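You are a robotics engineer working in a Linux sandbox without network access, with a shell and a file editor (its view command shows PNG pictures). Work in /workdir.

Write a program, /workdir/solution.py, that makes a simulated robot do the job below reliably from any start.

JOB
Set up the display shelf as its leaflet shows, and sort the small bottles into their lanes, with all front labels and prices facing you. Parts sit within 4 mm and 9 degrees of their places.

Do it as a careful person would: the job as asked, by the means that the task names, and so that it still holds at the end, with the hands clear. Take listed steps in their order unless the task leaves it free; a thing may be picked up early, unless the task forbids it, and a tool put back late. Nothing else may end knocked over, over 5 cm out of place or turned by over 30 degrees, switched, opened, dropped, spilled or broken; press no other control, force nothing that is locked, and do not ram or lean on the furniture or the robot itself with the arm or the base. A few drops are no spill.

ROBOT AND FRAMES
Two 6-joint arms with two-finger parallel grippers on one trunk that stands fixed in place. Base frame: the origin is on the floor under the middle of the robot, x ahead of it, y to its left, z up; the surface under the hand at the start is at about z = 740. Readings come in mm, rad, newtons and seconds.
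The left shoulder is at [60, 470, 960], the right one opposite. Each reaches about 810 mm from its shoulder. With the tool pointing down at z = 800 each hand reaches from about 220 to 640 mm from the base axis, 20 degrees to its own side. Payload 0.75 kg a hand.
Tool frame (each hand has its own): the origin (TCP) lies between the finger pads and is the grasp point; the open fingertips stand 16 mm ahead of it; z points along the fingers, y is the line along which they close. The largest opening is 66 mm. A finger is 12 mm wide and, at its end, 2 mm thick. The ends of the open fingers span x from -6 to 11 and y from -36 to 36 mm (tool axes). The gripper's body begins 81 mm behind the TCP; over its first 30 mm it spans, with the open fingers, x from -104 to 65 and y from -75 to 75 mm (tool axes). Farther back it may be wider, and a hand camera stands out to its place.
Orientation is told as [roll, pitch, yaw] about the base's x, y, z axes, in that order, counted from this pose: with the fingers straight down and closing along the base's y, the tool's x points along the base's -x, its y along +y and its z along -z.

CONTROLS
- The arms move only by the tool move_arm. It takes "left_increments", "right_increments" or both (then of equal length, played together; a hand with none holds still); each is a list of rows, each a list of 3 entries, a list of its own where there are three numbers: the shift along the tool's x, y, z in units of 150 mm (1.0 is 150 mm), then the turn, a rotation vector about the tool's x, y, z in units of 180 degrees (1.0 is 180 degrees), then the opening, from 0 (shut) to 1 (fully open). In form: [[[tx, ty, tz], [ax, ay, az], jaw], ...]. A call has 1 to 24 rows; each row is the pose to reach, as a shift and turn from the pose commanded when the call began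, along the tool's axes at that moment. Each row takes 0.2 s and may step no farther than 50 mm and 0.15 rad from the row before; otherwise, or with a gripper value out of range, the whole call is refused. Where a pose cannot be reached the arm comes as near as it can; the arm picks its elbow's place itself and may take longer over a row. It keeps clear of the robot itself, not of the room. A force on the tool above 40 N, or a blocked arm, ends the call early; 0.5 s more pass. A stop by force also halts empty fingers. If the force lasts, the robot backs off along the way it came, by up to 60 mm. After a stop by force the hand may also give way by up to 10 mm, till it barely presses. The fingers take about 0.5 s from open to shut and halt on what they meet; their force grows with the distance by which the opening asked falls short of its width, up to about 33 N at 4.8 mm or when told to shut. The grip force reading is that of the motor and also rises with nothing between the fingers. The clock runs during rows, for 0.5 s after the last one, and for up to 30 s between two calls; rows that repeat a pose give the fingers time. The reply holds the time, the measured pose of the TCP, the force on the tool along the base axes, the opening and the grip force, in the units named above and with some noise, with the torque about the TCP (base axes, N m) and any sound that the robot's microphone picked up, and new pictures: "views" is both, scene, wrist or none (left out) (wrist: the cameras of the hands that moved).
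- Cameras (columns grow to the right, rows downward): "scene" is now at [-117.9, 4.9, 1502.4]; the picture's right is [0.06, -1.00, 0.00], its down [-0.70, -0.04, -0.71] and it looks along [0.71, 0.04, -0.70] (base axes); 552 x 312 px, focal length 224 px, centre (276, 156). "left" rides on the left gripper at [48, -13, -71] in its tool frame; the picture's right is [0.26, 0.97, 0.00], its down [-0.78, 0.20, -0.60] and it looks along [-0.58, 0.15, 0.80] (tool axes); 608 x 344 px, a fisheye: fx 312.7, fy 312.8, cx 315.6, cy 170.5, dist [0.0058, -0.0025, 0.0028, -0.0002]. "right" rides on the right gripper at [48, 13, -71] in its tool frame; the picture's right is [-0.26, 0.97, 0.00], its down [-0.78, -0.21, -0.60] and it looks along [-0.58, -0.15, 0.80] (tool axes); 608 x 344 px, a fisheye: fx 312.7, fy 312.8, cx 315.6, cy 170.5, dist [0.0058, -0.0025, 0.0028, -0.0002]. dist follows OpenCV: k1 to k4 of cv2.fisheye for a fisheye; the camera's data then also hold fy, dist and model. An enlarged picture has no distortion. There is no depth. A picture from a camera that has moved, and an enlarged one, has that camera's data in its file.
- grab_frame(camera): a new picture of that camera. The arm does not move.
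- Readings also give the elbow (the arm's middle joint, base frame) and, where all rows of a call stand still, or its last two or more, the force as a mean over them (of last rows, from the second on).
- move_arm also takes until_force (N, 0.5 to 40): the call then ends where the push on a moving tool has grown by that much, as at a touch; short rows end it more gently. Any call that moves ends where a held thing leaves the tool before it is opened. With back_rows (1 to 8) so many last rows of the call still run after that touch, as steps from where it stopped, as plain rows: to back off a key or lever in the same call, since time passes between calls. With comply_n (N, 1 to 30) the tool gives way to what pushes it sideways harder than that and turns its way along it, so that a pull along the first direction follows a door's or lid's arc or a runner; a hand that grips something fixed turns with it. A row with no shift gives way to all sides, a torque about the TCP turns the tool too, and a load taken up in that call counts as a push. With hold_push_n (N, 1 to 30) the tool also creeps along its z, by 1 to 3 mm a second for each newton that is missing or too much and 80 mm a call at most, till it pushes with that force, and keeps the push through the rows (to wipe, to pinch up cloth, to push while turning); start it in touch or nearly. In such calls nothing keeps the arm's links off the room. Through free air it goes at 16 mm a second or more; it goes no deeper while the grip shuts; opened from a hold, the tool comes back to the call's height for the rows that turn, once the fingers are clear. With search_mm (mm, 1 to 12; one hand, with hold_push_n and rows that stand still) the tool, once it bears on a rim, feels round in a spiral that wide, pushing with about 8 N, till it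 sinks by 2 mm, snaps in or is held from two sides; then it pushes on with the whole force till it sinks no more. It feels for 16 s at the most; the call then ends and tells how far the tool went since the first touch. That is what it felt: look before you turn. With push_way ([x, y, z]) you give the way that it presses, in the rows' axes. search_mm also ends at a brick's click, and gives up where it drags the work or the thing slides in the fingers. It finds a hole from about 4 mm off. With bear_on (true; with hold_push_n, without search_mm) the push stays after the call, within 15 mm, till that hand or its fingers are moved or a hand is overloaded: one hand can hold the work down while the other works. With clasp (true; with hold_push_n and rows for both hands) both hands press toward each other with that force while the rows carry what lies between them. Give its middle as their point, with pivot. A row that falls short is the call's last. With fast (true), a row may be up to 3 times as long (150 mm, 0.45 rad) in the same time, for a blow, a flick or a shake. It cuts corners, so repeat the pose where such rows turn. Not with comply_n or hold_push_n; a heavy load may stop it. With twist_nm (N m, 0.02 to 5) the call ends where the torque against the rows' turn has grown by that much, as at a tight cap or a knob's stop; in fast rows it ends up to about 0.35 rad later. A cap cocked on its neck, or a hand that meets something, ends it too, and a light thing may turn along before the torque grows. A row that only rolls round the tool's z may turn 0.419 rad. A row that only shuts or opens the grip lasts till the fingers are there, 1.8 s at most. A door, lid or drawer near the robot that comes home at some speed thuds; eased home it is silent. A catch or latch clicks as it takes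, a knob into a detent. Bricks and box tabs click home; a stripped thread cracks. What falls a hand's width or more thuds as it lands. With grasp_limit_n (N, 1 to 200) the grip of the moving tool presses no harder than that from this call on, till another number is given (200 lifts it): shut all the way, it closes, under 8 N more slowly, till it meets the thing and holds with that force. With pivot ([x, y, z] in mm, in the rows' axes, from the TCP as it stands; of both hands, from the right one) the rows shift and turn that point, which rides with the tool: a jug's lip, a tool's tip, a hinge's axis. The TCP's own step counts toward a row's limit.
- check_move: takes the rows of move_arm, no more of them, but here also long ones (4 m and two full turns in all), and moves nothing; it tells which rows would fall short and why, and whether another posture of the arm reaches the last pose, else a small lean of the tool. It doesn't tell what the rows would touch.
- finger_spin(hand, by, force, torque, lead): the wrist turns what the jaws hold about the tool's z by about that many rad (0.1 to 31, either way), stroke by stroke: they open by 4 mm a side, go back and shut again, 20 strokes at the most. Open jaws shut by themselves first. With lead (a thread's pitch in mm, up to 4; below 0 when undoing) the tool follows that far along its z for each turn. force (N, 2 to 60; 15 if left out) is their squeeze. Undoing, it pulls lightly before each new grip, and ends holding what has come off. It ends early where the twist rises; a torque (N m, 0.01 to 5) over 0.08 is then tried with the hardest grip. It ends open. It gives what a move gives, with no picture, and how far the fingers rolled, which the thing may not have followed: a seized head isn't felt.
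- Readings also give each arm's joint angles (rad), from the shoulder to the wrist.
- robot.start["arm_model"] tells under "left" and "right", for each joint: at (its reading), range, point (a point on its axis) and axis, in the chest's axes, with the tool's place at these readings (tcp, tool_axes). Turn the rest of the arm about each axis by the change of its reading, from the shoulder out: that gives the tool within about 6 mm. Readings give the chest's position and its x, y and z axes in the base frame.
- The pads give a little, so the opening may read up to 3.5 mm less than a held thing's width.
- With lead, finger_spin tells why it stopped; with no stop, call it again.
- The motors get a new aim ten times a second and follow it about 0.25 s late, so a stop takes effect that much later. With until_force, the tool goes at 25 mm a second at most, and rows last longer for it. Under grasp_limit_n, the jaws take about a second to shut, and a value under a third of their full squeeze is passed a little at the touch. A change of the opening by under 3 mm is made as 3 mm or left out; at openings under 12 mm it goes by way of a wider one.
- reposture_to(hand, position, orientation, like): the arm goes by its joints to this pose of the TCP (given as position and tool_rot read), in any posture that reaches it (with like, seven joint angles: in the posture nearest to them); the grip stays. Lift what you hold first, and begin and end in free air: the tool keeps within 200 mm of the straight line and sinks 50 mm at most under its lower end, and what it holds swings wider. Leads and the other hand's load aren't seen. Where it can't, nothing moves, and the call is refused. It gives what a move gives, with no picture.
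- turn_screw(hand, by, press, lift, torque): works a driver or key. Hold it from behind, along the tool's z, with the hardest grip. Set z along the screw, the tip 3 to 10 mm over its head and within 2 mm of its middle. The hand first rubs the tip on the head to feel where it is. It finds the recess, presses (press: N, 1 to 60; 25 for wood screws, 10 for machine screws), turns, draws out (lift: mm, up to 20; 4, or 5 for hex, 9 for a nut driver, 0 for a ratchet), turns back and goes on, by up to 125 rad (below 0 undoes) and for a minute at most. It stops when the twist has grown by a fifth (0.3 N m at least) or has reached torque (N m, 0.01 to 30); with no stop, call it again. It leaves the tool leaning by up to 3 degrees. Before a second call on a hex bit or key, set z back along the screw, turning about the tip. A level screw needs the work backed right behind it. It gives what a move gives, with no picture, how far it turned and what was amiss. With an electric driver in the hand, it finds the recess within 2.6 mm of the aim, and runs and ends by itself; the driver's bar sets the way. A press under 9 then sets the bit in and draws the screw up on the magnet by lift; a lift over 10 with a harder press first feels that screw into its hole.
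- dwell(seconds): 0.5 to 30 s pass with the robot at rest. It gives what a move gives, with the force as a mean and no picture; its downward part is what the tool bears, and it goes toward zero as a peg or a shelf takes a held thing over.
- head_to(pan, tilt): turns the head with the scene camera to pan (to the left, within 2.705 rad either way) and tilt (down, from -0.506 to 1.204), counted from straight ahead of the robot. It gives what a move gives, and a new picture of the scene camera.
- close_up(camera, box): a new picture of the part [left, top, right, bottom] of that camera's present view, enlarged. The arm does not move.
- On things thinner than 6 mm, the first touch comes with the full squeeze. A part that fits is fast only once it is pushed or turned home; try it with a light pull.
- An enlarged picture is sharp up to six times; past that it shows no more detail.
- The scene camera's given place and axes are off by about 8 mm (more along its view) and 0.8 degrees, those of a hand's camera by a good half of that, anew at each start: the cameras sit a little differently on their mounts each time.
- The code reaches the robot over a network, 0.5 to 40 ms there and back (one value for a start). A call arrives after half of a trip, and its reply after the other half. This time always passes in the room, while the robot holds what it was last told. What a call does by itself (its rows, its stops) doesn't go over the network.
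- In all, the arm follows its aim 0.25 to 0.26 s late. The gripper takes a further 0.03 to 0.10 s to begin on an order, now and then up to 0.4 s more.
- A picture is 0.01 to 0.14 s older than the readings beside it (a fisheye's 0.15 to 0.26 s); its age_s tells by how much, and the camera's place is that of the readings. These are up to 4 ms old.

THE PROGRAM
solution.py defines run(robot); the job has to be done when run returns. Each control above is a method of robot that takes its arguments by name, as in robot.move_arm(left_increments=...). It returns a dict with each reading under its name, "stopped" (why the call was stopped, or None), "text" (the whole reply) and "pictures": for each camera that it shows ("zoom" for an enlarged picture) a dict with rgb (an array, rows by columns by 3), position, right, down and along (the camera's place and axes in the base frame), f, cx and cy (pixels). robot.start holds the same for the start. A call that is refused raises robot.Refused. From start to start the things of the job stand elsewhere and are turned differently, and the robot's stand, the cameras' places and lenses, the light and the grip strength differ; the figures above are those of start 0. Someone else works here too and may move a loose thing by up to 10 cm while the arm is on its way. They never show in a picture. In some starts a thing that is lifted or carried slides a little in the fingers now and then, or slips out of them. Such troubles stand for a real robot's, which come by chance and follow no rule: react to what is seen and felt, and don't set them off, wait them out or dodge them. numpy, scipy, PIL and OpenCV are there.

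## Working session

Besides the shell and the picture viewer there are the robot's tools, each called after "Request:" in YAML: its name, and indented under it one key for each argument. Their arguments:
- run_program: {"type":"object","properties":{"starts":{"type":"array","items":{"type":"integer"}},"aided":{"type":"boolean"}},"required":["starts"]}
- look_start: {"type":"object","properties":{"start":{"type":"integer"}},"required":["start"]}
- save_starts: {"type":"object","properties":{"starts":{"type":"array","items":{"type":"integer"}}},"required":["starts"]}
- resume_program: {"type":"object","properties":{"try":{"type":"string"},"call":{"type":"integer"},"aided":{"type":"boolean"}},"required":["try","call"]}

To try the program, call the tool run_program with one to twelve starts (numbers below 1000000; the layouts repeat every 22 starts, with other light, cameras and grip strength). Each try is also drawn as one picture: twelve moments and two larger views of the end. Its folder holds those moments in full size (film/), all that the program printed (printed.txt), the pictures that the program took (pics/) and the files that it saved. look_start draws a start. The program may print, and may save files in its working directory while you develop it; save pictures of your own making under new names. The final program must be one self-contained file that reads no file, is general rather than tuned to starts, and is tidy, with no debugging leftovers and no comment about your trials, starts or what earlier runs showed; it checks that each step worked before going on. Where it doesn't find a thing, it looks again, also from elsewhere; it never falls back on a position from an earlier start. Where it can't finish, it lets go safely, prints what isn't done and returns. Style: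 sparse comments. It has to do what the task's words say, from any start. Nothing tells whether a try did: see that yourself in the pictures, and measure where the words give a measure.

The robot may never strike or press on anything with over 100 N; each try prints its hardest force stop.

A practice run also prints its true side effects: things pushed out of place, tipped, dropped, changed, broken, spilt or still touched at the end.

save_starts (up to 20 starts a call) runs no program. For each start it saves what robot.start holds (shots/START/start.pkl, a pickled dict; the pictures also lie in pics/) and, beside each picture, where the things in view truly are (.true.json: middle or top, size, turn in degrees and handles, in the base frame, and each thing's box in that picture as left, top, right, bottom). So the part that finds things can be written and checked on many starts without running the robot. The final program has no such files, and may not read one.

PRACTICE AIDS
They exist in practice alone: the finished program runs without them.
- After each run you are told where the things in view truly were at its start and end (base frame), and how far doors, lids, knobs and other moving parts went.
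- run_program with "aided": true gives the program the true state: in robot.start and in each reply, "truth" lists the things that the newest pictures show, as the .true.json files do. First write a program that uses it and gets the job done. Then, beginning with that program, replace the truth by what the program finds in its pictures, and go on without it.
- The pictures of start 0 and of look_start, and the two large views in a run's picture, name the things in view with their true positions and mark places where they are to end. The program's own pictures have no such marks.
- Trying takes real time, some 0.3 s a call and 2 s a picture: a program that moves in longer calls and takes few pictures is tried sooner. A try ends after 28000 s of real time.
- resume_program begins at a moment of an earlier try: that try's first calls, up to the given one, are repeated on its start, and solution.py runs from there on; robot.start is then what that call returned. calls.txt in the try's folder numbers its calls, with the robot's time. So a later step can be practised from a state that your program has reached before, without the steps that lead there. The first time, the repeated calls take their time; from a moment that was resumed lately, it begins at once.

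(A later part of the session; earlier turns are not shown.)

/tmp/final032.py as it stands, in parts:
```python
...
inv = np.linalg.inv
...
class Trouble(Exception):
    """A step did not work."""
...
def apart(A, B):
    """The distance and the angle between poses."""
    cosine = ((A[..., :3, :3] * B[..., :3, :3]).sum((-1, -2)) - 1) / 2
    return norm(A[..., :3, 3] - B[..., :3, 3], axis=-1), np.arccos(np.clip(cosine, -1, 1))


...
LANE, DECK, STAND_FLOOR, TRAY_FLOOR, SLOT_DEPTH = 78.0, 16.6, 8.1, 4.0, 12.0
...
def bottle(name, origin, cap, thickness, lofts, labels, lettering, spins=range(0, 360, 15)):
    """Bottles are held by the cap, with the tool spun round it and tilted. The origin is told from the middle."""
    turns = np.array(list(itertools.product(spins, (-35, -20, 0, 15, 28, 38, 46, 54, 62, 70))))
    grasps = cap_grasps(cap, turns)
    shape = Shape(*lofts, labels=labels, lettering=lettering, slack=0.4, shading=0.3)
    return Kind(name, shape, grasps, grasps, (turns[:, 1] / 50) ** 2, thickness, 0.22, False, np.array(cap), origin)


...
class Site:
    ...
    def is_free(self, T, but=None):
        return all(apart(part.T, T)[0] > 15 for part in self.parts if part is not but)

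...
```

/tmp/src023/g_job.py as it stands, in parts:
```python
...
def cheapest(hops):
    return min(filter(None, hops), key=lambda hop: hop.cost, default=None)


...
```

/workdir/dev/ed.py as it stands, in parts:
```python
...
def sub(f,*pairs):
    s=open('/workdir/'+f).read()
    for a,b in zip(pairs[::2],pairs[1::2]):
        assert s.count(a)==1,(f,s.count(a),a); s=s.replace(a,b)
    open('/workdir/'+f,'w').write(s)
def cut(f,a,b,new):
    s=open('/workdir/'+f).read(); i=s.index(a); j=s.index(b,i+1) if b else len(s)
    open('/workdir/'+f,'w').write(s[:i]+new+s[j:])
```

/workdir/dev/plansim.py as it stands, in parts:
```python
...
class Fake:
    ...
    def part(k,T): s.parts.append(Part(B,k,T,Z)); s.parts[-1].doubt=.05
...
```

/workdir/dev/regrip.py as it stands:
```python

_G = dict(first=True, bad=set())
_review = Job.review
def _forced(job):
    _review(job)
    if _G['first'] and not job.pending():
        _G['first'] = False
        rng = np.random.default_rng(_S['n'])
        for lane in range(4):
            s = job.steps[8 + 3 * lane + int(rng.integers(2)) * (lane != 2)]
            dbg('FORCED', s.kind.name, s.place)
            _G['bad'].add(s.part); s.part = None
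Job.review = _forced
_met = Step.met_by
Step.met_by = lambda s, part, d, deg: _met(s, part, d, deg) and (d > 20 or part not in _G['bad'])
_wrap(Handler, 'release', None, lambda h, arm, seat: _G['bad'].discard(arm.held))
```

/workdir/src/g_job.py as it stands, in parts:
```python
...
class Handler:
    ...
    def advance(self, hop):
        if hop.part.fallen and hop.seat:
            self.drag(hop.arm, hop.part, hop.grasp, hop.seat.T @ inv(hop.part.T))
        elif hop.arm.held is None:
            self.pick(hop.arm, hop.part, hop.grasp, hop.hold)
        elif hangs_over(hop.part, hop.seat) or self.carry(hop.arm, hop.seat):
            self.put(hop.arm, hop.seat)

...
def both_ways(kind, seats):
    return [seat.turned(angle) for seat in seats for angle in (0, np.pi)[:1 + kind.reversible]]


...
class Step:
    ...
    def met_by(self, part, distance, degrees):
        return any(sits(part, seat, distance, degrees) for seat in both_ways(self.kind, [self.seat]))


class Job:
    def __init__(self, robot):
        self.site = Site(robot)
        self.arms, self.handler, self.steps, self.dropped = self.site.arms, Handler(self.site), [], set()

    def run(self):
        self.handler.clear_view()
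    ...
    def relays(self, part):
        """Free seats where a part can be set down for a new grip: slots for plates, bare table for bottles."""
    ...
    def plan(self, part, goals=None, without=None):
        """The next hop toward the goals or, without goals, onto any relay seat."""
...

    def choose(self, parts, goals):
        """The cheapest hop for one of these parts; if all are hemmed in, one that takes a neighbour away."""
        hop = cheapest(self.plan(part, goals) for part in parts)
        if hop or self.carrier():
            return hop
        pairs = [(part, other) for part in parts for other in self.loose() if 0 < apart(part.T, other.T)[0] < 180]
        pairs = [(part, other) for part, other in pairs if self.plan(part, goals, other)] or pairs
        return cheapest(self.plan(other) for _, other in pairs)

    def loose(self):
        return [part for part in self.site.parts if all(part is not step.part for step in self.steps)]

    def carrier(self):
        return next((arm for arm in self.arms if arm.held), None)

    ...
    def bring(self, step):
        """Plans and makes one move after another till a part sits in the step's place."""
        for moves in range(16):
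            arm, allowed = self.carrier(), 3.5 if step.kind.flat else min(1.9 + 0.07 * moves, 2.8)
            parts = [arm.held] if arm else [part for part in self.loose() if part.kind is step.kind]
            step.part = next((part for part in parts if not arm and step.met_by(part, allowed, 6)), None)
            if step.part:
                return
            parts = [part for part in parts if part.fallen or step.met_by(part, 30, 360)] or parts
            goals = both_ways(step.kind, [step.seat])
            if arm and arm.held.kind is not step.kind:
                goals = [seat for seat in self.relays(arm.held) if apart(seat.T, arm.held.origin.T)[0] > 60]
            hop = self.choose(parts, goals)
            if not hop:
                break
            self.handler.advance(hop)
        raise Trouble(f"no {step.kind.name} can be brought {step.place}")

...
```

Request:
run_program:
  starts: [260,261,262,264]
  aided: true

```text
start 260: the program ran to its end; ended at 1440 s after 1182 calls; force stops 0; side effects: none; picture: runs/036_start260/film.png
truly, at the start (base frame, mm): lane divider middle [405.0, 449.0, 775.0], turned -116.0 degrees; lane divider middle [436.0, 435.0, 775.0], turned -116.0 degrees; lane divider middle [466.0, 420.0, 775.0], turned -116.0 degrees; front guard middle [692.0, 133.0, 768.0], turned -87.0 degrees; toilet cleaner ticket middle [457.0, -238.0, 771.0], turned -79.0 degrees; bathroom cleaner ticket middle [392.0, -153.0, 771.0], turned -79.0 degrees; bleach ticket middle [410.0, -247.0, 771.0], turned -79.0 degrees; floor cleaner ticket middle [439.0, -144.0, 771.0], turned -79.0 degrees; small bleach bottle middle [605.0, 563.0, 837.0], turned 50.0 degrees; small toilet cleaner bottle middle [604.0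, 477.0, 829.0], turned -82.0 degrees; small floor cleaner bottle middle [604.0, 387.0, 829.0], turned 82.0 degrees; small bathroom cleaner bottle middle [683.0, 563.0, 829.0], turned -104.0 degrees; small toilet cleaner bottle middle [683.0, 474.0, 829.0], turned 105.0 degrees; small bleach bottle middle [682.0, 387.0, 837.0], turned -160.0 degrees; small bathroom cleaner bottle middle [579.0, -134.0, 829.0], turned 101.0 degrees; small floor cleaner bottle middle [587.0, -221.0, 829.0], turned -95.0 degrees
truly, at the end (base frame, mm): lane divider middle [546.0, 115.0, 783.0], turned 0.0 degrees; lane divider middle [545.0, 193.0, 783.0], turned 0.0 degrees; lane divider middle [545.0, 37.0, 783.0], turned 0.0 degrees; front guard middle [458.0, 115.0, 776.0], turned -90.0 degrees; toilet cleaner ticket middle [433.0, 232.0, 779.0], turned -89.0 degrees; bathroom cleaner ticket middle [433.0, 154.0, 779.0], turned -90.0 degrees; bleach ticket middle [433.0, 75.0, 779.0], turned -90.0 degrees; floor cleaner ticket middle [433.0, -2.0, 779.0], turned -90.0 degrees; small bleach bottle middle [593.0, 75.0, 849.0], turned -89.0 degrees; small toilet cleaner bottle middle [591.0, 233.0, 841.0], turned -87.0 degrees; small floor cleaner bottle middle [498.0, -2.0, 842.0], turned -89.0 degrees; small bathroom cleaner bottle middle [591.0, 154.0, 841.0], turned -90.0 degrees; small toilet cleaner bottle middle [496.0, 231.0, 841.0], turned -89.0 degrees; small bleach bottle middle [546.0, 76.0, 849.0], turned -89.0 degrees; small bathroom cleaner bottle middle [294.0, -1.0, 825.0], turned 179.0 degrees; small floor cleaner bottle middle [595.0, -2.0, 842.0], turned -88.0 degrees
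Stopped: the toilet cleaner does not get in the middle of lane 1.
Not done: the toilet cleaner in the middle of lane 1, the bathroom cleaner in the middle of lane 2, the bleach in the back of lane 3, the floor cleane

start 261: the program ran to its end; ended at 1229 s after 1053 calls; force stops 0; side effects: none; picture: runs/036_start261/film.png
truly, at the start (base frame, mm): lane divider middle [320.0, 366.0, 775.0], turned -103.0 degrees; lane divider middle [353.0, 359.0, 775.0], turned -103.0 degrees; lane divider middle [386.0, 351.0, 775.0], turned -103.0 degrees; front guard middle [644.0, 63.0, 768.0], turned -90.0 degrees; toilet cleaner ticket middle [424.0, -296.0, 771.0], turned -90.0 degrees; bathroom cleaner ticket middle [376.0, -200.0, 771.0], turned -90.0 degrees; bleach ticket middle [376.0, -296.0, 771.0], turned -90.0 degrees; floor cleaner ticket middle [424.0, -200.0, 771.0], turned -90.0 degrees; small bleach bottle middle [523.0, 486.0, 837.0], turned 55.0 degrees; small toilet cleaner bottle middle [530.0, 400.0, 829.0], turned -77.0 degrees; small floor cleaner bottle middle [537.0, 311.0, 829.0], turned 87.0 degrees; small bathroom cleaner bottle middle [601.0, 492.0, 829.0], turned -99.0 degrees; small toilet cleaner bottle middle [608.0, 403.0, 829.0], turned 110.0 degrees; small bleach bottle middle [615.0, 317.0, 837.0], turned -155.0 degrees; small bathroom cleaner bottle middle [516.0, -172.0, 829.0], turned 96.0 degrees; small floor cleaner bottle middle [516.0, -260.0, 829.0], turned -100.0 degrees
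truly, at the end (base frame, mm): lane divider middle [496.0, 143.0, 783.0], turned 0.0 degrees; lane divider middle [496.0, 64.0, 783.0], turned 180.0 degrees; lane divider middle [495.0, -13.0, 783.0], turned 180.0 degrees; front guard middle [408.0, 65.0, 776.0], turned -90.0 degrees; toilet cleaner ticket middle [383.0, 181.0, 779.0], turned -90.0 degrees; bathroom cleaner ticket middle [383.0, 104.0, 779.0], turned -90.0 degrees; bleach ticket middle [383.0, 26.0, 779.0], turned -90.0 degrees; floor cleaner ticket middle [383.0, -52.0, 779.0], turned -90.0 degrees; small bleach bottle middle [494.0, 25.0, 849.0], turned -91.0 degrees; small toilet cleaner bottle middle [542.0, 181.0, 841.0], turned -88.0 degrees; small floor cleaner bottle middle [446.0, -53.0, 842.0], turned -89.0 degrees; small bathroom cleaner bottle middle [544.0, 104.0, 841.0], turned -89.0 degrees; small toilet cleaner bottle middle [493.0, 183.0, 841.0], turned -89.0 degrees; small bleach bottle middle [544.0, 26.0, 849.0], turned -93.0 degrees; small bathroom cleaner bottle middle [448.0, 105.0, 841.0], turned -91.0 degrees; small floor cleaner bottle middle [544.0, -52.0, 842.0], turned -89.0 degrees
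The display is set up.

start 262: the program ran to its end; ended at 1453 s after 1231 calls; force stops 0; side effects: none; picture: runs/036_start262/film.png
truly, at the start (base frame, mm): lane divider middle [316.0, 384.0, 775.0], turned -103.0 degrees; lane divider middle [349.0, 376.0, 775.0], turned -103.0 degrees; lane divider middle [382.0, 368.0, 775.0], turned -103.0 degrees; front guard middle [625.0, 84.0, 768.0], turned -90.0 degrees; toilet cleaner ticket middle [343.0, -303.0, 771.0], turned -117.0 degrees; bathroom cleaner ticket middle [345.0, -196.0, 771.0], turned -117.0 degrees; bleach ticket middle [300.0, -281.0, 771.0], turned -117.0 degrees; floor cleaner ticket middle [387.0, -218.0, 771.0], turned -117.0 degrees; small bleach bottle middle [517.0, 512.0, 837.0], turned 56.0 degrees; small toilet cleaner bottle middle [526.0, 426.0, 829.0], turned -76.0 degrees; small floor cleaner bottle middle [536.0, 337.0, 829.0], turned 88.0 degrees; small bathroom cleaner bottle middle [594.0, 521.0, 829.0], turned -98.0 degrees; small toilet cleaner bottle middle [604.0, 432.0, 829.0], turned 111.0 degrees; small bleach bottle middle [614.0, 346.0, 837.0], turned -154.0 degrees; small bathroom cleaner bottle middle [531.0, -189.0, 829.0], turned 93.0 degrees; small floor cleaner bottle middle [526.0, -276.0, 829.0], turned -103.0 degrees
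truly, at the end (base frame, mm): lane divider middle [496.0, 143.0, 783.0], turned 0.0 degrees; lane divider middle [496.0, 65.0, 783.0], turned 0.0 degrees; lane divider middle [494.0, -13.0, 783.0], turned 0.0 degrees; front guard middle [408.0, 65.0, 776.0], turned -90.0 degrees; toilet cleaner ticket middle [383.0, 182.0, 779.0], turned -90.0 degrees; bathroom cleaner ticket middle [383.0, 105.0, 779.0], turned -90.0 degrees; bleach ticket middle [383.0, 27.0, 779.0], turned -90.0 degrees; floor cleaner ticket middle [383.0, -51.0, 779.0], turned -90.0 degrees; small bleach bottle middle [543.0, 27.0, 849.0], turned -90.0 degrees; small toilet cleaner bottle middle [542.0, 184.0, 841.0], turned -88.0 degrees; small floor cleaner bottle middle [446.0, -51.0, 842.0], turned -91.0 degrees; small bathroom cleaner bottle middle [542.0, 105.0, 841.0], turned -89.0 degrees; small toilet cleaner bottle middle [494.0, 183.0, 841.0], turned -90.0 degrees; small bleach bottle middle [496.0, 26.0, 849.0], turned -89.0 degrees; small bathroom cleaner bottle middle [448.0, 103.0, 841.0], turned -91.0 degrees; small floor cleaner bottle middle [544.0, -51.0, 842.0], turned -89.0 degrees
The display is set up.

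start 264: the program ran to its end; ended at 1582 s after 1368 calls; force stops 0; side effects: none; picture: runs/036_start264/film.png
truly, at the start (base frame, mm): lane divider middle [298.0, 275.0, 775.0], turned -107.0 degrees; lane divider middle [330.0, 265.0, 775.0], turned -107.0 degrees; lane divider middle [363.0, 255.0, 775.0], turned -107.0 degrees; front guard middle [679.0, 76.0, 768.0], turned -88.0 degrees; toilet cleaner ticket middle [436.0, -294.0, 771.0], turned -96.0 degrees; bathroom cleaner ticket middle [399.0, -193.0, 771.0], turned -96.0 degrees; bleach ticket middle [389.0, -288.0, 771.0], turned -96.0 degrees; floor cleaner ticket middle [447.0, -198.0, 771.0], turned -96.0 degrees; small bleach bottle middle [573.0, 516.0, 837.0], turned 53.0 degrees; small toilet cleaner bottle middle [578.0, 429.0, 829.0], turned -79.0 degrees; small floor cleaner bottle middle [582.0, 340.0, 829.0], turned 85.0 degrees; small bathroom cleaner bottle middle [651.0, 520.0, 829.0], turned -101.0 degrees; small toilet cleaner bottle middle [656.0, 431.0, 829.0], turned 108.0 degrees; small bleach bottle middle [660.0, 344.0, 837.0], turned -157.0 degrees; small bathroom cleaner bottle middle [567.0, -182.0, 829.0], turned 95.0 degrees; small floor cleaner bottle middle [565.0, -270.0, 829.0], turned -101.0 degrees
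truly, at the end (base frame, mm): lane divider middle [544.0, 143.0, 783.0], turned 180.0 degrees; lane divider middle [546.0, 65.0, 783.0], turned 0.0 degrees; lane divider middle [546.0, -13.0, 783.0], turned 0.0 degrees; front guard middle [458.0, 64.0, 776.0], turned -90.0 degrees; toilet cleaner ticket middle [433.0, 182.0, 779.0], turned -90.0 degrees; bathroom cleaner ticket middle [433.0, 105.0, 779.0], turned -90.0 degrees; bleach ticket middle [433.0, 26.0, 779.0], turned -90.0 degrees; floor cleaner ticket middle [433.0, -52.0, 779.0], turned -90.0 degrees; small bleach bottle middle [593.0, 27.0, 849.0], turned -91.0 degrees; small toilet cleaner bottle middle [595.0, 182.0, 841.0], turned -87.0 degrees; small floor cleaner bottle middle [497.0, -52.0, 842.0], turned -89.0 degrees; small bathroom cleaner bottle middle [594.0, 102.0, 841.0], turned -90.0 degrees; small toilet cleaner bottle middle [543.0, 182.0, 841.0], turned -89.0 degrees; small bleach bottle middle [545.0, 27.0, 849.0], turned -91.0 degrees; small bathroom cleaner bottle middle [497.0, 103.0, 841.0], turned -90.0 degrees; small floor cleaner bottle middle [279.0, -160.0, 826.0], turned 32.0 degrees
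Stopped: the bleach does not get in the back of lane 3.
Not done: the bleach in the back of lane 3, the floor cleaner in the middle of lane 4.
```

```bash
cd /workdir && rm -rf runs/036*/pics; python3 dev/split.py 036 | tail -3; for r in runs/036*; do echo $r; grep "PRINT\|TEXT" $r/log.txt | cut -c1-150 | head -8; awk '/FORCED/{f=1} f' $r/log.txt | grep "CARRY\|DONE\|REVIEW" | cut -c1-170 | head -12; done
```

```text
worst true [1.49 1.64 1.7  1.8  1.97 2.06 2.12 2.3  2.3  2.39]
left 42 at release [ 0.1 -0.1] [0.64 0.68] done [0.08 0.12] [1.19 0.85] change [-0.02  0.22] [1.05 0.43]
right 26 at release [-0.02  0.21] [0.64 0.6 ] done [0.6  0.26] [1.21 0.96] change [0.62 0.05] [1.15 0.69]
runs/036_start260
[1158 1421] PRINT Trouble: no toilet cleaner can be brought in the middle of lane 1.
[1164 1428] PRINT Trouble: no toilet cleaner can be brought in the middle of lane 1.
[1167 1428] PRINT Trouble: no toilet cleaner can be brought in the middle of lane 1.
[1170 1428] PRINT Trouble: no toilet cleaner can be brought in the middle of lane 1.
[1173 1428] PRINT Trouble: no toilet cleaner can be brought in the middle of lane 1.
[1176 1428] PRINT Trouble: no toilet cleaner can be brought in the middle of lane 1.
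[1179 1428] PRINT Trouble: no toilet cleaner can be brought in the middle of lane 1.
[1182 1428] PRINT Trouble: no toilet cleaner can be brought in the middle of lane 1.
[1138 1400] CARRY left bathroom cleaner [290.   0. 740.  -0.  -0. -90.]
[1158 1421] DONE bathroom cleaner [-0.1 -1.4  0.1 -0.   0.  -0.1] est-true [-5.4  1.   0.1] yaw 1 tilt 0/0 wall 1673 cpu 157
[1164 1428] REVIEW 2.0/0 0.7/1 0.4/0 0.5/0 0.6/0 0.6/0 0.8/0 0.4/0 2.2/1 None 1.4/2 2.0/1 None 1.1/0 None 1.1/2 1.7/1 None 0.8/0 1.3/0 shelf [452.5 116.  740.    0.    0.
[1167 1428] REVIEW 2.0/0 0.8/2 0.4/0 0.5/0 0.6/1 0.5/0 0.8/0 0.4/0 2.2/1 None 1.4/2 2.0/1 None 1.1/0 None 1.1/2 1.7/1 None 0.8/0 1.3/0 shelf [452.5 116.  740.    0.    0.
[1170 1428] REVIEW 2.0/0 0.8/2 0.4/0 0.5/0 0.7/1 0.4/0 0.8/0 0.3/0 2.2/1 None 1.4/2 2.0/1 None 1.5/1 None 1.1/2 1.7/1 None 0.9/0 1.3/0 shelf [452.5 116.  740.    0.    0.
[1173 1428] REVIEW 2.1/0 0.9/2 0.4/0 0.5/0 0.7/1 0.4/0 0.8/0 0.3/0 2.2/1 None 1.3/2 2.0/1 None 1.5/1 None 1.1/2 1.7/1 None 0.9/0 1.3/0 shelf [452.5 116.  740.    0.    0.
[1176 1428] REVIEW 2.1/0 0.9/2 0.4/0 0.6/0 0.8/1 0.4/0 0.8/0 0.3/0 2.1/1 None 1.3/2 2.1/1 None 1.5/1 None 1.1/3 1.7/1 None 0.9/0 1.3/0 shelf [452.5 116.  740.    0.    0.
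[1179 1428] REVIEW 2.1/0 1.0/2 0.4/0 0.6/0 0.9/1 0.3/0 0.8/0 0.2/1 2.1/1 None 1.3/2 2.1/1 None 1.5/1 None 1.1/3 1.7/1 None 0.9/0 1.3/0 shelf [452.5 116.  740.    0.    0.
[1182 1428] REVIEW 2.1/0 1.0/2 0.4/0 0.6/0 1.0/1 0.3/0 0.8/0 0.2/1 2.1/1 None 1.3/2 2.1/1 None 1.5/1 None 1.1/3 1.7/0 None 0.9/0 1.3/0 shelf [452.5 116.  740.    0.    0.
runs/036_start261
[1053 1229] PRINT The display is set up.
[971 1140] DONE toilet cleaner [ 1.   0.7 -0.1  0.3 -0.5  1.3] est-true [ 4.1  7.3 -0.5] yaw -0 tilt 1/0 wall 1375 cpu 134
[995 1165] DONE bathroom cleaner [ 1.8  0.1  0.  -0.   0.   0.2] est-true [3.9 6.5 0.6] yaw -0 tilt 0/0 wall 1412 cpu 137
[1021 1191] DONE bleach [1.  1.2 0.  0.  0.  0.2] est-true [4.6 7.8 0.6] yaw 4 tilt 0/0 wall 1449 cpu 139
[1049 1223] DONE floor cleaner [ 0.5 -1.1 -0.2 -0.   0.   0.9]  wall 1490 cpu 141
[1053 1229] REVIEW 1.3/0 2.1/0 0.6/0 0.4/1 0.6/0 0.4/0 0.2/0 0.3/0 0.5/1 1.1/1 1.3/1 1.8/0 1.0/0 1.4/0 1.3/0 1.4/1 0.6/2 1.0/0 1.5/1 1.2/0 shelf [412.8  70.8 740.    0.  
runs/036_start262
[1231 1453] PRINT The display is set up.
[1114 1316] DONE toilet cleaner [ 0.2  1.4  0.  -0.   0.   1.8] est-true [-10.2   3.7  -0.3] yaw -0 tilt 0/0 wall 1587 cpu 139
[1144 1348] DONE bathroom cleaner [ 5.   0.7  0.  -0.   0.1 -0.6] est-true [-11.4   4.1   0.7] yaw -1 tilt 0/0 wall 1629 cpu 141
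[1171 1380] DONE bathroom cleaner [0.7 0.7 0.1 0.  0.  0.1] est-true [-9.7  4.1  0.8] yaw -1 tilt 0/0 wall 1671 cpu 144
[1200 1415] DONE bleach [1.3 0.8 0.  0.  0.  0.4] est-true [-10.    4.5   0.7] yaw 1 tilt 0/0 wall 1723 cpu 147
[1227 1446] DONE floor cleaner [-0.3  0.2 -0.1 -0.   0.   0.1]  wall 1766 cpu 149
[1231 1453] REVIEW 0.8/0 2.0/0 0.6/0 0.7/1 0.8/1 0.7/1 0.5/1 0.5/0 1.5/2 0.8/3 1.1/1 1.0/0 2.2/1 1.4/0 1.3/0 1.1/0 0.6/5 1.9/0 0.5/0 1.3/1 shelf [398.1  69.6 740.1  -0.  
runs/036_start264
[1350 1564] PRINT Trouble: no bleach can be brought in the back of lane 3.
[1356 1574] PRINT Trouble: no bleach can be brought in the back of lane 3.
[1358 1574] PRINT Trouble: no bleach can be brought in the back of lane 3.
[1360 1574] PRINT Trouble: no bleach can be brought in the back of lane 3.
[1362 1574] PRINT Trouble: no bleach can be brought in the back of lane 3.
[1364 1574] PRINT Trouble: no bleach can be brought in the back of lane 3.
[1366 1574] PRINT Trouble: no bleach can be brought in the back of lane 3.
[1368 1574] PRINT Trouble: no bleach can be brought in the back of lane 3.
[1171 1361] DONE toilet cleaner [ 1.5  0.6 -0.  -0.   0.1  1.6] est-true [ 4.   1.  -0.5] yaw -1 tilt 0/0 wall 1641 cpu 155
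[1213 1401] DONE bathroom cleaner [ 2.5  1.2  0.1 -0.   0.   0.3]  wall 1701 cpu 158
[1245 1438] DONE bathroom cleaner [-1.7  2.4 -0.  -0.  -0.   1. ]  wall 1750 cpu 160
[1291 1484] DONE bathroom cleaner [ 2.9  0.4  0.1 -0.   0.   0.5]  wall 1822 cpu 163
[1316 1513] DONE bathroom cleaner [-1.9  0.3  0.  -0.  -0.   0.7]  wall 1861 cpu 166
[1330 1538] CARRY right floor cleaner [ 290. -160.  740.    0.    0.  120.]
[1350 1564] DONE floor cleaner [ 0.3  2.4  0.3 -0.1 -0.1  1.1] est-true [ 8.8 -1.  -0.2] yaw -1 tilt 0/0 wall 1921 cpu 169
[1356 1574] REVIEW 2.9/1 2.1/1 0.8/0 0.8/0 0.3/1 0.8/0 1.0/0 0.3/0 1.8/2 1.7/1 1.1/0 1.4/0 2.6/1 0.5/0 None 0.6/0 0.4/1 1.9/1 None 0.6/0 shelf [464.7  64.8 739.9   0.   -
[1358 1574] REVIEW 3.0/1 2.2/1 0.8/0 0.8/0 0.3/1 0.8/0 1.0/0 0.3/0 1.8/1 1.7/1 1.1/0 1.5/0 2.5/2 0.6/0 None 0.6/1 0.5/1 1.8/2 None 0.6/0 shelf [464.7  64.8 739.9   0.   -
[1360 1574] REVIEW 3.0/1 2.2/1 1.0/0 0.9/0 0.3/1 0.8/0 1.0/0 0.4/0 1.7/1 1.7/1 1.0/0 1.5/0 2.5/2 0.6/0 None 0.6/1 0.5/2 1.7/2 None 0.6/0 shelf [464.7  64.8 739.9   0.   -
[1362 1574] REVIEW 3.0/1 2.2/1 1.1/0 0.9/0 0.3/1 0.8/0 1.0/0 0.4/0 1.7/1 1.7/1 1.0/0 1.5/0 2.4/2 0.6/0 None 0.6/1 0.5/1 1.7/2 None 0.7/0 shelf [464.7  64.8 739.9   0.   -
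[1364 1574] REVIEW 3.0/1 2.3/1 1.2/0 0.9/0 0.3/1 0.8/0 1.0/0 0.4/0 1.7/1 1.7/1 1.0/0 1.5/0 2.4/2 0.6/0 None 0.7/1 0.5/1 1.7/2 None 0.7/0 shelf [464.7  64.8 739.9   0.   -
```

```bash
cd /workdir/dev && python3 - <<'EOF'
from ed import sub, cut
sub('src/g_job.py', '''for seat in both_ways(self.kind, [self.seat]))
''', '''for seat in both_ways(self.kind, [self.seat]))

    def blocked_by(self, part):
        """Whether a bottle stands in the lane in front of this step's bottle."""
        if self.kind.flat or part.kind.flat or isinstance(part.parent, Hand):
            return False
        (x, y), (depth, lane) = (inv(self.seat.holder.T) @ part.T)[:2, 3], self.seat.local[:2, 3]
        return 0 < x < depth - 30 and abs(y - lane) < LANE / 2
''')
cut('src/g_job.py', '    def choose(self, parts, goals):', '    def loose(self):', '''    def choose(self, step, parts):
        """The next hop. Bottles in front of the place are taken out first, and so are neighbours that hem a part in."""
        arm, goals = self.carrier(), both_ways(step.kind, [step.seat])
        ahead = list(filter(step.blocked_by, self.site.parts))
        if arm:
            if ahead or arm.held.kind is not step.kind or not self.site.is_free(step.seat.T, arm.held):
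                goals = [seat for seat in self.relays(arm.held) if apart(seat.T, arm.held.origin.T)[0] > 60]
            return self.plan(arm.held, goals)
        if ahead:
            parts, goals = [max(ahead, key=lambda part: apart(part.T, step.seat.T)[0])], None
        parts = [part for part in parts if part.fallen or step.met_by(part, 30, 360)] or parts
        hop = cheapest(self.plan(part, goals) for part in parts)
        if hop:
            return hop
        pairs = [(part, other) for part in parts for other in self.loose() if 0 < apart(part.T, other.T)[0] < 180]
        pairs = [(part, other) for part, other in pairs if self.plan(part, goals, other)] or pairs
        return cheapest(self.plan(other) for _, other in pairs)

''')
cut('src/g_job.py', '        for moves in range(16):', '        raise Trouble(f"no {step.kind.name} can be', '''        for moves in range(16):
            allowed = 3.5 if step.kind.flat else min(1.9 + 0.07 * moves, 2.8)
            parts = [] if self.carrier() else [part for part in self.loose() if part.kind is step.kind]
            step.part = next((part for part in parts if step.met_by(part, allowed, 6)), None)
            if step.part:
                return
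            hop = self.choose(step, parts)
            if not hop:
                break
            for other in self.steps:
                if other.part is hop.part:
                    other.part = None
            self.handler.advance(hop)
''')
EOF
cd .. && ./build.sh dev/debug.py dev/regrip.py && awk 'length>120' src/*.py | wc -l; diff /tmp/src032/g_job.py src/g_job.py | tail -70
```

```text
2258 solution.py
0
< 
< 
< def hangs_over(part, seat):
<     return np.abs(foot_error(part, seat)[:, :2]).max() < 8 and apart(part.T, seat.T)[1] < 12 * DEG
< 
< 
45c31,34
<     """The hand's pose that has a held part at an offset from its seat. A plate's free end keeps off the slot's end."""
---
>     """The hand's pose that has a held part at an offset from its seat.
> 
>     A plate's free end keeps off the slot's end. A bottle is aimed short, as the arm gives outward on setting it down.
>     """
47c36,38
<     return seat.at(offset) @ pose(y=np.clip(hold[1, 3] / 130, -0.8, 0.8)) @ hold
---
>     if part.kind.flat:
>         return seat.at(offset) @ pose(y=np.clip(hold[1, 3] / 130, -0.8, 0.8)) @ hold
>     return pose(*0.7 * unit((part.parent.base.T - seat.T)[:2, 3])) @ seat.at(offset) @ hold
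337a329,335
>     def blocked_by(self, part):
>         """Whether a bottle stands in the lane in front of this step's bottle."""
>         if self.kind.flat or part.kind.flat or isinstance(part.parent, Hand):
>             return False
>         (x, y), (depth, lane) = (inv(self.seat.holder.T) @ part.T)[:2, 3], self.seat.local[:2, 3]
>         return 0 < x < depth - 30 and abs(y - lane) < LANE / 2
> 
403,404c401,411
<     def choose(self, parts, goals):
<         """The cheapest hop for one of these parts; if all are hemmed in, one that takes a neighbour away."""
---
>     def choose(self, step, parts):
>         """The next hop. Bottles in front of the place are taken out first, and so are neighbours that hem a part in."""
>         arm, goals = self.carrier(), both_ways(step.kind, [step.seat])
>         ahead = list(filter(step.blocked_by, self.site.parts))
>         if arm:
>             if ahead or arm.held.kind is not step.kind or not self.site.is_free(step.seat.T, arm.held):
>                 goals = [seat for seat in self.relays(arm.held) if apart(seat.T, arm.held.origin.T)[0] > 60]
>             return self.plan(arm.held, goals)
>         if ahead:
>             parts, goals = [max(ahead, key=lambda part: apart(part.T, step.seat.T)[0])], None
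>         parts = [part for part in parts if part.fallen or step.met_by(part, 30, 360)] or parts
406c413
<         if hop or self.carrier():
---
>         if hop:
436,438c443,445
<             arm, allowed = self.carrier(), 3.5 if step.kind.flat else min(2.1 + 0.1 * moves, 3.2)
<             parts = [arm.held] if arm else [part for part in self.loose() if part.kind is step.kind]
<             step.part = next((part for part in parts if not arm and step.met_by(part, allowed, 6)), None)
---
>             allowed = 3.5 if step.kind.flat else min(1.9 + 0.07 * moves, 2.8)
>             parts = [] if self.carrier() else [part for part in self.loose() if part.kind is step.kind]
>             step.part = next((part for part in parts if step.met_by(part, allowed, 6)), None)
441,445c448
<             parts = [part for part in parts if part.fallen or step.met_by(part, 30, 360)] or parts
<             goals = both_ways(step.kind, [step.seat])
<             if arm and arm.held.kind is not step.kind:
<                 goals = [seat for seat in self.relays(arm.held) if apart(seat.T, arm.held.origin.T)[0] > 60]
<             hop = self.choose(parts, goals)
---
>             hop = self.choose(step, parts)
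447a451,453
>             for other in self.steps:
>                 if other.part is hop.part:
>                     other.part = None
488c494
<             if step.part not in site.parts or not step.met_by(step.part, 5 if step.kind.flat else 3.3, 7.5):
---
>             if step.part not in site.parts or not step.met_by(step.part, 5 if step.kind.flat else 3, 7.5):
```

```bash
cd /workdir/dev && python3 - <<'EOF'
from ed import sub
sub('src/g_job.py', '''"""Whether a bottle stands in the lane in front of this step's bottle."""''', '''"""Whether a bottle stands in the lane in front of this step's place, or one of another kind on it."""''',
'return 0 < x < depth - 30 and abs', 'return 0 < x < depth + (-30 if part.kind is self.kind else 30) and abs')
EOF
cd .. && ./build.sh dev/debug.py dev/regrip.py && awk 'length>120' src/*.py | wc -l
```

```text
2258 solution.py
0
```

Request:
run_program:
  starts: [260,264,263,265]
  aided: true

```text
start 260: the program ran to its end; ended at 2035 s after 1729 calls; force stops 0; side effects: none; picture: runs/037_start260/film.png
truly, at the start (base frame, mm): lane divider middle [405.0, 449.0, 775.0], turned -116.0 degrees; lane divider middle [436.0, 435.0, 775.0], turned -116.0 degrees; lane divider middle [466.0, 420.0, 775.0], turned -116.0 degrees; front guard middle [692.0, 133.0, 768.0], turned -87.0 degrees; toilet cleaner ticket middle [457.0, -238.0, 771.0], turned -79.0 degrees; bathroom cleaner ticket middle [392.0, -153.0, 771.0], turned -79.0 degrees; bleach ticket middle [410.0, -247.0, 771.0], turned -79.0 degrees; floor cleaner ticket middle [439.0, -144.0, 771.0], turned -79.0 degrees; small bleach bottle middle [605.0, 563.0, 837.0], turned 50.0 degrees; small toilet cleaner bottle middle [604.0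, 477.0, 829.0], turned -82.0 degrees; small floor cleaner bottle middle [604.0, 387.0, 829.0], turned 82.0 degrees; small bathroom cleaner bottle middle [683.0, 563.0, 829.0], turned -104.0 degrees; small toilet cleaner bottle middle [683.0, 474.0, 829.0], turned 105.0 degrees; small bleach bottle middle [682.0, 387.0, 837.0], turned -160.0 degrees; small bathroom cleaner bottle middle [579.0, -134.0, 829.0], turned 101.0 degrees; small floor cleaner bottle middle [587.0, -221.0, 829.0], turned -95.0 degrees
truly, at the end (base frame, mm): lane divider middle [546.0, 115.0, 783.0], turned 0.0 degrees; lane divider middle [546.0, 193.0, 783.0], turned 0.0 degrees; lane divider middle [545.0, 37.0, 783.0], turned 0.0 degrees; front guard middle [458.0, 115.0, 776.0], turned -90.0 degrees; toilet cleaner ticket middle [433.0, 231.0, 779.0], turned -89.0 degrees; bathroom cleaner ticket middle [433.0, 155.0, 779.0], turned -90.0 degrees; bleach ticket middle [433.0, 76.0, 779.0], turned -90.0 degrees; floor cleaner ticket middle [433.0, -1.0, 779.0], turned -90.0 degrees; small bleach bottle middle [592.0, 77.0, 849.0], turned -90.0 degrees; small toilet cleaner bottle middle [592.0, 232.0, 841.0], turned -88.0 degrees; small floor cleaner bottle middle [547.0, -1.0, 842.0], turned -89.0 degrees; small bathroom cleaner bottle middle [592.0, 154.0, 841.0], turned -90.0 degrees; small toilet cleaner bottle middle [496.0, 231.0, 841.0], turned -88.0 degrees; small bleach bottle middle [545.0, 76.0, 849.0], turned -90.0 degrees; small bathroom cleaner bottle middle [543.0, 154.0, 841.0], turned -90.0 degrees; small floor cleaner bottle middle [595.0, -3.0, 842.0], turned -89.0 degrees
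The display is set up.

start 264: the program ran to its end; ended at 255 s after 218 calls; force stops 0; side effects: none; picture: runs/037_start264/film.png
truly, at the start (base frame, mm): lane divider middle [298.0, 275.0, 775.0], turned -107.0 degrees; lane divider middle [330.0, 265.0, 775.0], turned -107.0 degrees; lane divider middle [363.0, 255.0, 775.0], turned -107.0 degrees; front guard middle [679.0, 76.0, 768.0], turned -88.0 degrees; toilet cleaner ticket middle [436.0, -294.0, 771.0], turned -96.0 degrees; bathroom cleaner ticket middle [399.0, -193.0, 771.0], turned -96.0 degrees; bleach ticket middle [389.0, -288.0, 771.0], turned -96.0 degrees; floor cleaner ticket middle [447.0, -198.0, 771.0], turned -96.0 degrees; small bleach bottle middle [573.0, 516.0, 837.0], turned 53.0 degrees; small toilet cleaner bottle middle [578.0, 429.0, 829.0], turned -79.0 degrees; small floor cleaner bottle middle [582.0, 340.0, 829.0], turned 85.0 degrees; small bathroom cleaner bottle middle [651.0, 520.0, 829.0], turned -101.0 degrees; small toilet cleaner bottle middle [656.0, 431.0, 829.0], turned 108.0 degrees; small bleach bottle middle [660.0, 344.0, 837.0], turned -157.0 degrees; small bathroom cleaner bottle middle [567.0, -182.0, 829.0], turned 95.0 degrees; small floor cleaner bottle middle [565.0, -270.0, 829.0], turned -101.0 degrees
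truly, at the end (base frame, mm): lane divider middle [546.0, 143.0, 783.0], turned -180.0 degrees; lane divider middle [545.0, 65.0, 783.0], turned 0.0 degrees; lane divider middle [546.0, -13.0, 783.0], turned 0.0 degrees; front guard middle [684.0, 77.0, 762.0], turned -88.0 degrees; toilet cleaner ticket middle [436.0, -294.0, 771.0], turned -96.0 degrees; bathroom cleaner ticket middle [399.0, -193.0, 771.0], turned -96.0 degrees; bleach ticket middle [389.0, -288.0, 771.0], turned -96.0 degrees; floor cleaner ticket middle [447.0, -198.0, 771.0], turned -96.0 degrees; small bleach bottle middle [573.0, 516.0, 837.0], turned 53.0 degrees; small toilet cleaner bottle middle [578.0, 429.0, 829.0], turned -79.0 degrees; small floor cleaner bottle middle [582.0, 340.0, 829.0], turned 85.0 degrees; small bathroom cleaner bottle middle [651.0, 520.0, 829.0], turned -101.0 degrees; small toilet cleaner bottle middle [656.0, 431.0, 829.0], turned 108.0 degrees; small bleach bottle middle [660.0, 344.0, 837.0], turned -157.0 degrees; small bathroom cleaner bottle middle [567.0, -182.0, 829.0], turned 95.0 degrees; small floor cleaner bottle middle [565.0, -270.0, 829.0], turned -101.0 degrees
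Stopped: the front guard does not get in its slot.
Not done: the front guard in its slot, the toilet cleaner ticket at lane 1, the bathroom cleaner ticket at lane 2, the bleach ticket at lane 3, the fl

start 263: the program ran to its end; ended at 1930 s after 1605 calls; force stops 0; side effects: none; picture: runs/037_start263/film.png
truly, at the start (base frame, mm): lane divider middle [376.0, 331.0, 775.0], turned -96.0 degrees; lane divider middle [410.0, 328.0, 775.0], turned -96.0 degrees; lane divider middle [443.0, 324.0, 775.0], turned -96.0 degrees; front guard middle [635.0, 15.0, 768.0], turned -87.0 degrees; toilet cleaner ticket middle [355.0, -322.0, 771.0], turned -101.0 degrees; bathroom cleaner ticket middle [326.0, -219.0, 771.0], turned -101.0 degrees; bleach ticket middle [308.0, -313.0, 771.0], turned -101.0 degrees; floor cleaner ticket middle [373.0, -228.0, 771.0], turned -101.0 degrees; small bleach bottle middle [547.0, 441.0, 837.0], turned 50.0 degrees; small toilet cleaner bottle middle [547.0, 355.0, 829.0], turned -82.0 degrees; small floor cleaner bottle middle [547.0, 265.0, 829.0], turned 82.0 degrees; small bathroom cleaner bottle middle [625.0, 441.0, 829.0], turned -104.0 degrees; small toilet cleaner bottle middle [625.0, 352.0, 829.0], turned 105.0 degrees; small bleach bottle middle [625.0, 265.0, 837.0], turned -160.0 degrees; small bathroom cleaner bottle middle [526.0, -230.0, 829.0], turned 97.0 degrees; small floor cleaner bottle middle [529.0, -317.0, 829.0], turned -99.0 degrees
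truly, at the end (base frame, mm): lane divider middle [494.0, 93.0, 783.0], turned -180.0 degrees; lane divider middle [496.0, -63.0, 783.0], turned 0.0 degrees; lane divider middle [496.0, 15.0, 783.0], turned -180.0 degrees; front guard middle [408.0, 14.0, 776.0], turned -90.0 degrees; toilet cleaner ticket middle [383.0, 133.0, 779.0], turned -90.0 degrees; bathroom cleaner ticket middle [383.0, 54.0, 779.0], turned -90.0 degrees; bleach ticket middle [383.0, -23.0, 779.0], turned -90.0 degrees; floor cleaner ticket middle [383.0, -101.0, 779.0], turned -90.0 degrees; small bleach bottle middle [542.0, -23.0, 849.0], turned -89.0 degrees; small toilet cleaner bottle middle [542.0, 133.0, 841.0], turned -87.0 degrees; small floor cleaner bottle middle [448.0, -101.0, 842.0], turned -89.0 degrees; small bathroom cleaner bottle middle [495.0, 54.0, 841.0], turned -90.0 degrees; small toilet cleaner bottle middle [495.0, 131.0, 841.0], turned -88.0 degrees; small bleach bottle middle [495.0, -25.0, 849.0], turned -88.0 degrees; small bathroom cleaner bottle middle [446.0, 54.0, 841.0], turned -90.0 degrees; small floor cleaner bottle middle [543.0, -102.0, 842.0], turned -90.0 degrees
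The display is set up.

start 265: the program ran to its end; ended at 1933 s after 1648 calls; force stops 0; side effects: none; picture: runs/037_start265/film.png
truly, at the start (base frame, mm): lane divider middle [267.0, 258.0, 775.0], turned -91.0 degrees; lane divider middle [301.0, 258.0, 775.0], turned -91.0 degrees; lane divider middle [335.0, 257.0, 775.0], turned -91.0 degrees; front guard middle [644.0, 61.0, 768.0], turned -94.0 degrees; toilet cleaner ticket middle [410.0, -286.0, 771.0], turned -104.0 degrees; bathroom cleaner ticket middle [386.0, -181.0, 771.0], turned -104.0 degrees; bleach ticket middle [363.0, -274.0, 771.0], turned -104.0 degrees; floor cleaner ticket middle [433.0, -193.0, 771.0], turned -104.0 degrees; small bleach bottle middle [524.0, 525.0, 837.0], turned 49.0 degrees; small toilet cleaner bottle middle [523.0, 438.0, 829.0], turned -83.0 degrees; small floor cleaner bottle middle [523.0, 348.0, 829.0], turned 81.0 degrees; small bathroom cleaner bottle middle [602.0, 524.0, 829.0], turned -105.0 degrees; small toilet cleaner bottle middle [602.0, 435.0, 829.0], turned 104.0 degrees; small bleach bottle middle [601.0, 348.0, 837.0], turned -161.0 degrees; small bathroom cleaner bottle middle [547.0, -196.0, 829.0], turned 97.0 degrees; small floor cleaner bottle middle [548.0, -283.0, 829.0], turned -99.0 degrees
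truly, at the end (base frame, mm): lane divider middle [496.0, 143.0, 783.0], turned 0.0 degrees; lane divider middle [495.0, 65.0, 783.0], turned 180.0 degrees; lane divider middle [496.0, -13.0, 783.0], turned 0.0 degrees; front guard middle [408.0, 65.0, 776.0], turned -90.0 degrees; toilet cleaner ticket middle [383.0, 182.0, 779.0], turned -90.0 degrees; bathroom cleaner ticket middle [383.0, 103.0, 779.0], turned -90.0 degrees; bleach ticket middle [383.0, 27.0, 779.0], turned -90.0 degrees; floor cleaner ticket middle [383.0, -52.0, 779.0], turned -90.0 degrees; small bleach bottle middle [495.0, 26.0, 849.0], turned -89.0 degrees; small toilet cleaner bottle middle [542.0, 183.0, 841.0], turned -87.0 degrees; small floor cleaner bottle middle [496.0, -52.0, 842.0], turned -88.0 degrees; small bathroom cleaner bottle middle [542.0, 104.0, 841.0], turned -90.0 degrees; small toilet cleaner bottle middle [495.0, 181.0, 841.0], turned -88.0 degrees; small bleach bottle middle [448.0, 27.0, 849.0], turned -90.0 degrees; small bathroom cleaner bottle middle [447.0, 102.0, 841.0], turned -90.0 degrees; small floor cleaner bottle middle [544.0, -53.0, 842.0], turned -91.0 degrees
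The display is set up.
```

```bash
cd /workdir && rm -rf runs/037*/pics; python3 dev/split.py 037 | tail -3; for r in runs/037*; do echo $r; grep "PRINT\|TEXT" $r/log.txt | cut -c1-150 | head -4; awk '/FORCED/{f=1} f' $r/log.txt | grep "FORCED\|DONE" | cut -c1-60 | head -24; grep REVIEW $r/log.txt | tail -1 | cut -c1-150; done
```

```text
worst true [1.22 1.22 1.35 1.49 1.49 1.64 1.8  2.   2.42 2.51]
left 34 at release [-0.01 -0.01] [0.66 0.64] done [-0.19  0.03] [0.76 0.72] change [-0.18  0.03] [0.63 0.48]
right 26 at release [0.17 0.21] [0.77 0.72] done [0.39 0.22] [1.03 0.78] change [0.22 0.02] [0.73 0.31]
runs/037_start260
[1729 2035] PRINT The display is set up.
[1140 1369] FORCED toilet cleaner in the middle of lane 1
[1140 1369] FORCED bathroom cleaner in the back of lane 2
[1140 1369] FORCED bleach in the back of lane 3
[1140 1369] FORCED floor cleaner in the back of lane 4
[1168 1403] DONE toilet cleaner [ 0.7 -1.4  0.2  0.   0.1  0
[1198 1438] DONE toilet cleaner [-0.4 -0.3 -0.3 -0.5  0.  -0
[1232 1477] DONE toilet cleaner [-0.1 -0.4 -0.2 -0.   0.1 -0
[1263 1515] DONE bathroom cleaner [ 0.1  0.7  0.4 -0.   0.  
[1296 1558] DONE bathroom cleaner [ 0.2 -0.1  0.4  0.  -0.  
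[1320 1581] DONE bathroom cleaner [-0.6  0.5 -0.3  0.  -0.  
[1357 1627] DONE bathroom cleaner [-0.9  0.5 -0.2 -0.   0.  
[1397 1670] DONE bathroom cleaner [-0.6  0.2  0.3  0.   0.1 
[1424 1700] DONE bleach [-0.1  0.8  0.2 -0.1  0.  -0.8]  wal
[1455 1735] DONE bleach [ 0.2  0.8  0.3 -0.   0.1 -0.5] est-
[1485 1768] DONE bleach [-0.9  1.  -0.2  0.   0.1 -0.3] est-
[1521 1810] DONE bleach [ 0.7  0.2 -0.3 -0.   0.1  1.9] est-
[1555 1847] DONE bleach [ 0.5  0.7  0.  -0.   0.1 -1.5]  wal
[1585 1885] DONE floor cleaner [ 1.3 -0.1  0.  -0.  -0.  -0.
[1622 1925] DONE floor cleaner [-0.1  0.4  0.2 -0.   0.1  0.
[1649 1952] DONE floor cleaner [ 1.3 -0.2  0.   0.   0.1 -0.
[1689 1992] DONE floor cleaner [ 1.7  0.8 -0.1  0.   0.   0.
[1725 2028] DONE floor cleaner [ 0.7 -1.1  0.1  0.   0.  -0.
[1729 2035] REVIEW 1.1/1 1.0/1 0.5/0 0.4/0 0.4/0 0.6/0 0.5/0 0.6/0 1.2/1 0.6/1 0.5/0 0.7/0 1.1/0 0.5/0 1.2/0 1.0/2 1.0/0 1.6/0 2.1/0 1.1/0 shelf [452.
runs/037_start263
[1605 1930] PRINT The display is set up.
[1082 1318] FORCED toilet cleaner in the middle of lane 1
[1082 1318] FORCED bathroom cleaner in the middle of lane 2
[1082 1318] FORCED bleach in the back of lane 3
[1082 1318] FORCED floor cleaner in the back of lane 4
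[1110 1351] DONE toilet cleaner [0.5 0.8 0.3 0.  0.1 0.4]  w
[1135 1378] DONE toilet cleaner [ 0.7 -1.4 -0.1  0.   0.  -0
[1170 1416] DONE toilet cleaner [1.2 0.3 0.  0.  0.  0.7]  w
[1198 1450] DONE bathroom cleaner [-0.4 -0.1  0.3  0.   0.1 
[1227 1480] DONE bathroom cleaner [-0.6  0.9  0.2 -0.   0.  
[1272 1528] DONE bathroom cleaner [-2.2  1.1  0.3 -0.   0.4 
[1305 1573] DONE bleach [-0.2  0.3  0.2 -0.  -0.1 -0.9] est-
[1341 1626] DONE bleach [ 0.1 -1.3  0.2  0.  -0.   1. ]  wal
[1366 1652] DONE bleach [-0.7  1.1 -0.  -0.   0.   1.1] est-
[1404 1702] DONE bleach [-0.1 -1.1  0.2  0.   0.   0. ] est-
[1441 1747] DONE bleach [-0.4  0.5 -0.   0.   0.  -2.8]  wal
[1469 1780] DONE floor cleaner [-0.3  1.7  0.1 -0.1 -0.1  1.
[1496 1813] DONE floor cleaner [-0.1 -0.2  0.2 -0.1 -0.1  0.
[1524 1841] DONE floor cleaner [ 0.2 -0.5  0.  -0.   0.  -0.
[1562 1880] DONE floor cleaner [ 0.5  0.5 -0.2 -0.   0.1 -0.
[1600 1923] DONE floor cleaner [ 1.   1.  -0.1 -0.   0.  -0.
[1605 1930] REVIEW 2.8/0 2.3/1 0.3/0 0.6/0 0.9/1 0.1/0 0.5/0 0.9/0 1.5/2 1.6/0 0.7/1 1.2/0 0.6/0 1.5/0 1.2/1 1.0/0 0.6/0 0.4/0 0.7/0 1.4/0 shelf [408.
runs/037_start264
[190 226] PRINT Trouble: no front guard can be brought in its slot.
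[193 228] PRINT Trouble: no front guard can be brought in its slot.
[196 229] PRINT Trouble: no front guard can be brought in its slot.
[199 231] PRINT Trouble: no front guard can be brought in its slot.
runs/037_start265
[616 731] TEXT stopped in row 7 (right hand): the held thing left the tool; the commanded pose is now the measured one ["right joints allow a turn abo
[617 732] PRINT Trouble: the right arm stopped: stopped in row 7 (right hand): the held thing left the tool; the commanded pose is now the measured on
[1648 1933] PRINT The display is set up.
[1065 1229] FORCED toilet cleaner in the middle of lane 1
[1065 1229] FORCED bathroom cleaner in the middle of lane 2
[1065 1229] FORCED bleach in the back of lane 3
[1065 1229] FORCED floor cleaner in the back of lane 4
[1095 1265] DONE toilet cleaner [ 0.  -0.8  0.2 -0.  -0.1  2
[1121 1295] DONE toilet cleaner [ 0.6 -0.3  0.1  0.   0.   0
[1155 1334] DONE toilet cleaner [ 0.1 -0.4  0.1  0.   0.  -0
[1186 1373] DONE bathroom cleaner [ 0.5 -0.6  0.2 -0.   0.1 
[1210 1397] DONE bathroom cleaner [ 0.   0.9  0.1 -0.   0.  
[1251 1440] DONE bathroom cleaner [-0.2 -1.5  0.5  0.   0.1 
[1279 1472] DONE bleach [ 0.5  0.6  0.4 -0.   0.  -0.9] est-
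[1312 1520] DONE bleach [-0.4 -0.5  0.1  0.1  0.  -1.1] est-
[1339 1553] DONE bleach [ 1.1 -1.6 -0.1  0.   0.   2. ]  wal
[1365 1584] DONE bleach [ 0.3 -0.4  0.4 -0.  -0.   0.3] est-
[1387 1606] DONE bleach [-0.4  0.3  0.2 -0.  -0.   0.4] est-
[1431 1659] DONE bleach [ 0.5  0.4  0.  -0.   0.1  0.5] est-
[1469 1708] DONE bleach [0.6 0.8 0.  0.  0.1 0.1] est-true [
[1507 1761] DONE floor cleaner [-0.5  0.1  0.2 -0.1 -0.  -0.
[1541 1812] DONE floor cleaner [ 0.2  0.1  0.3 -0.1 -0.1 -0.
[1567 1839] DONE floor cleaner [ 0.8 -1.3  0.2 -0.   0.  -1.
[1603 1874] DONE floor cleaner [ 0.6  0.1  0.1 -0.   0.1  0.
[1642 1921] DONE floor cleaner [ 0.5 -0.9  0.   0.   0.   0.
[1648 1933] REVIEW 1.8/1 0.8/0 0.5/0 0.7/1 1.4/1 0.5/1 0.4/0 0.4/1 1.1/1 0.9/0 0.1/1 0.6/0 0.5/0 1.8/0 2.1/2 0.8/1 1.2/2 1.5/1 0.8/0 1.3/1 shelf [403.
```

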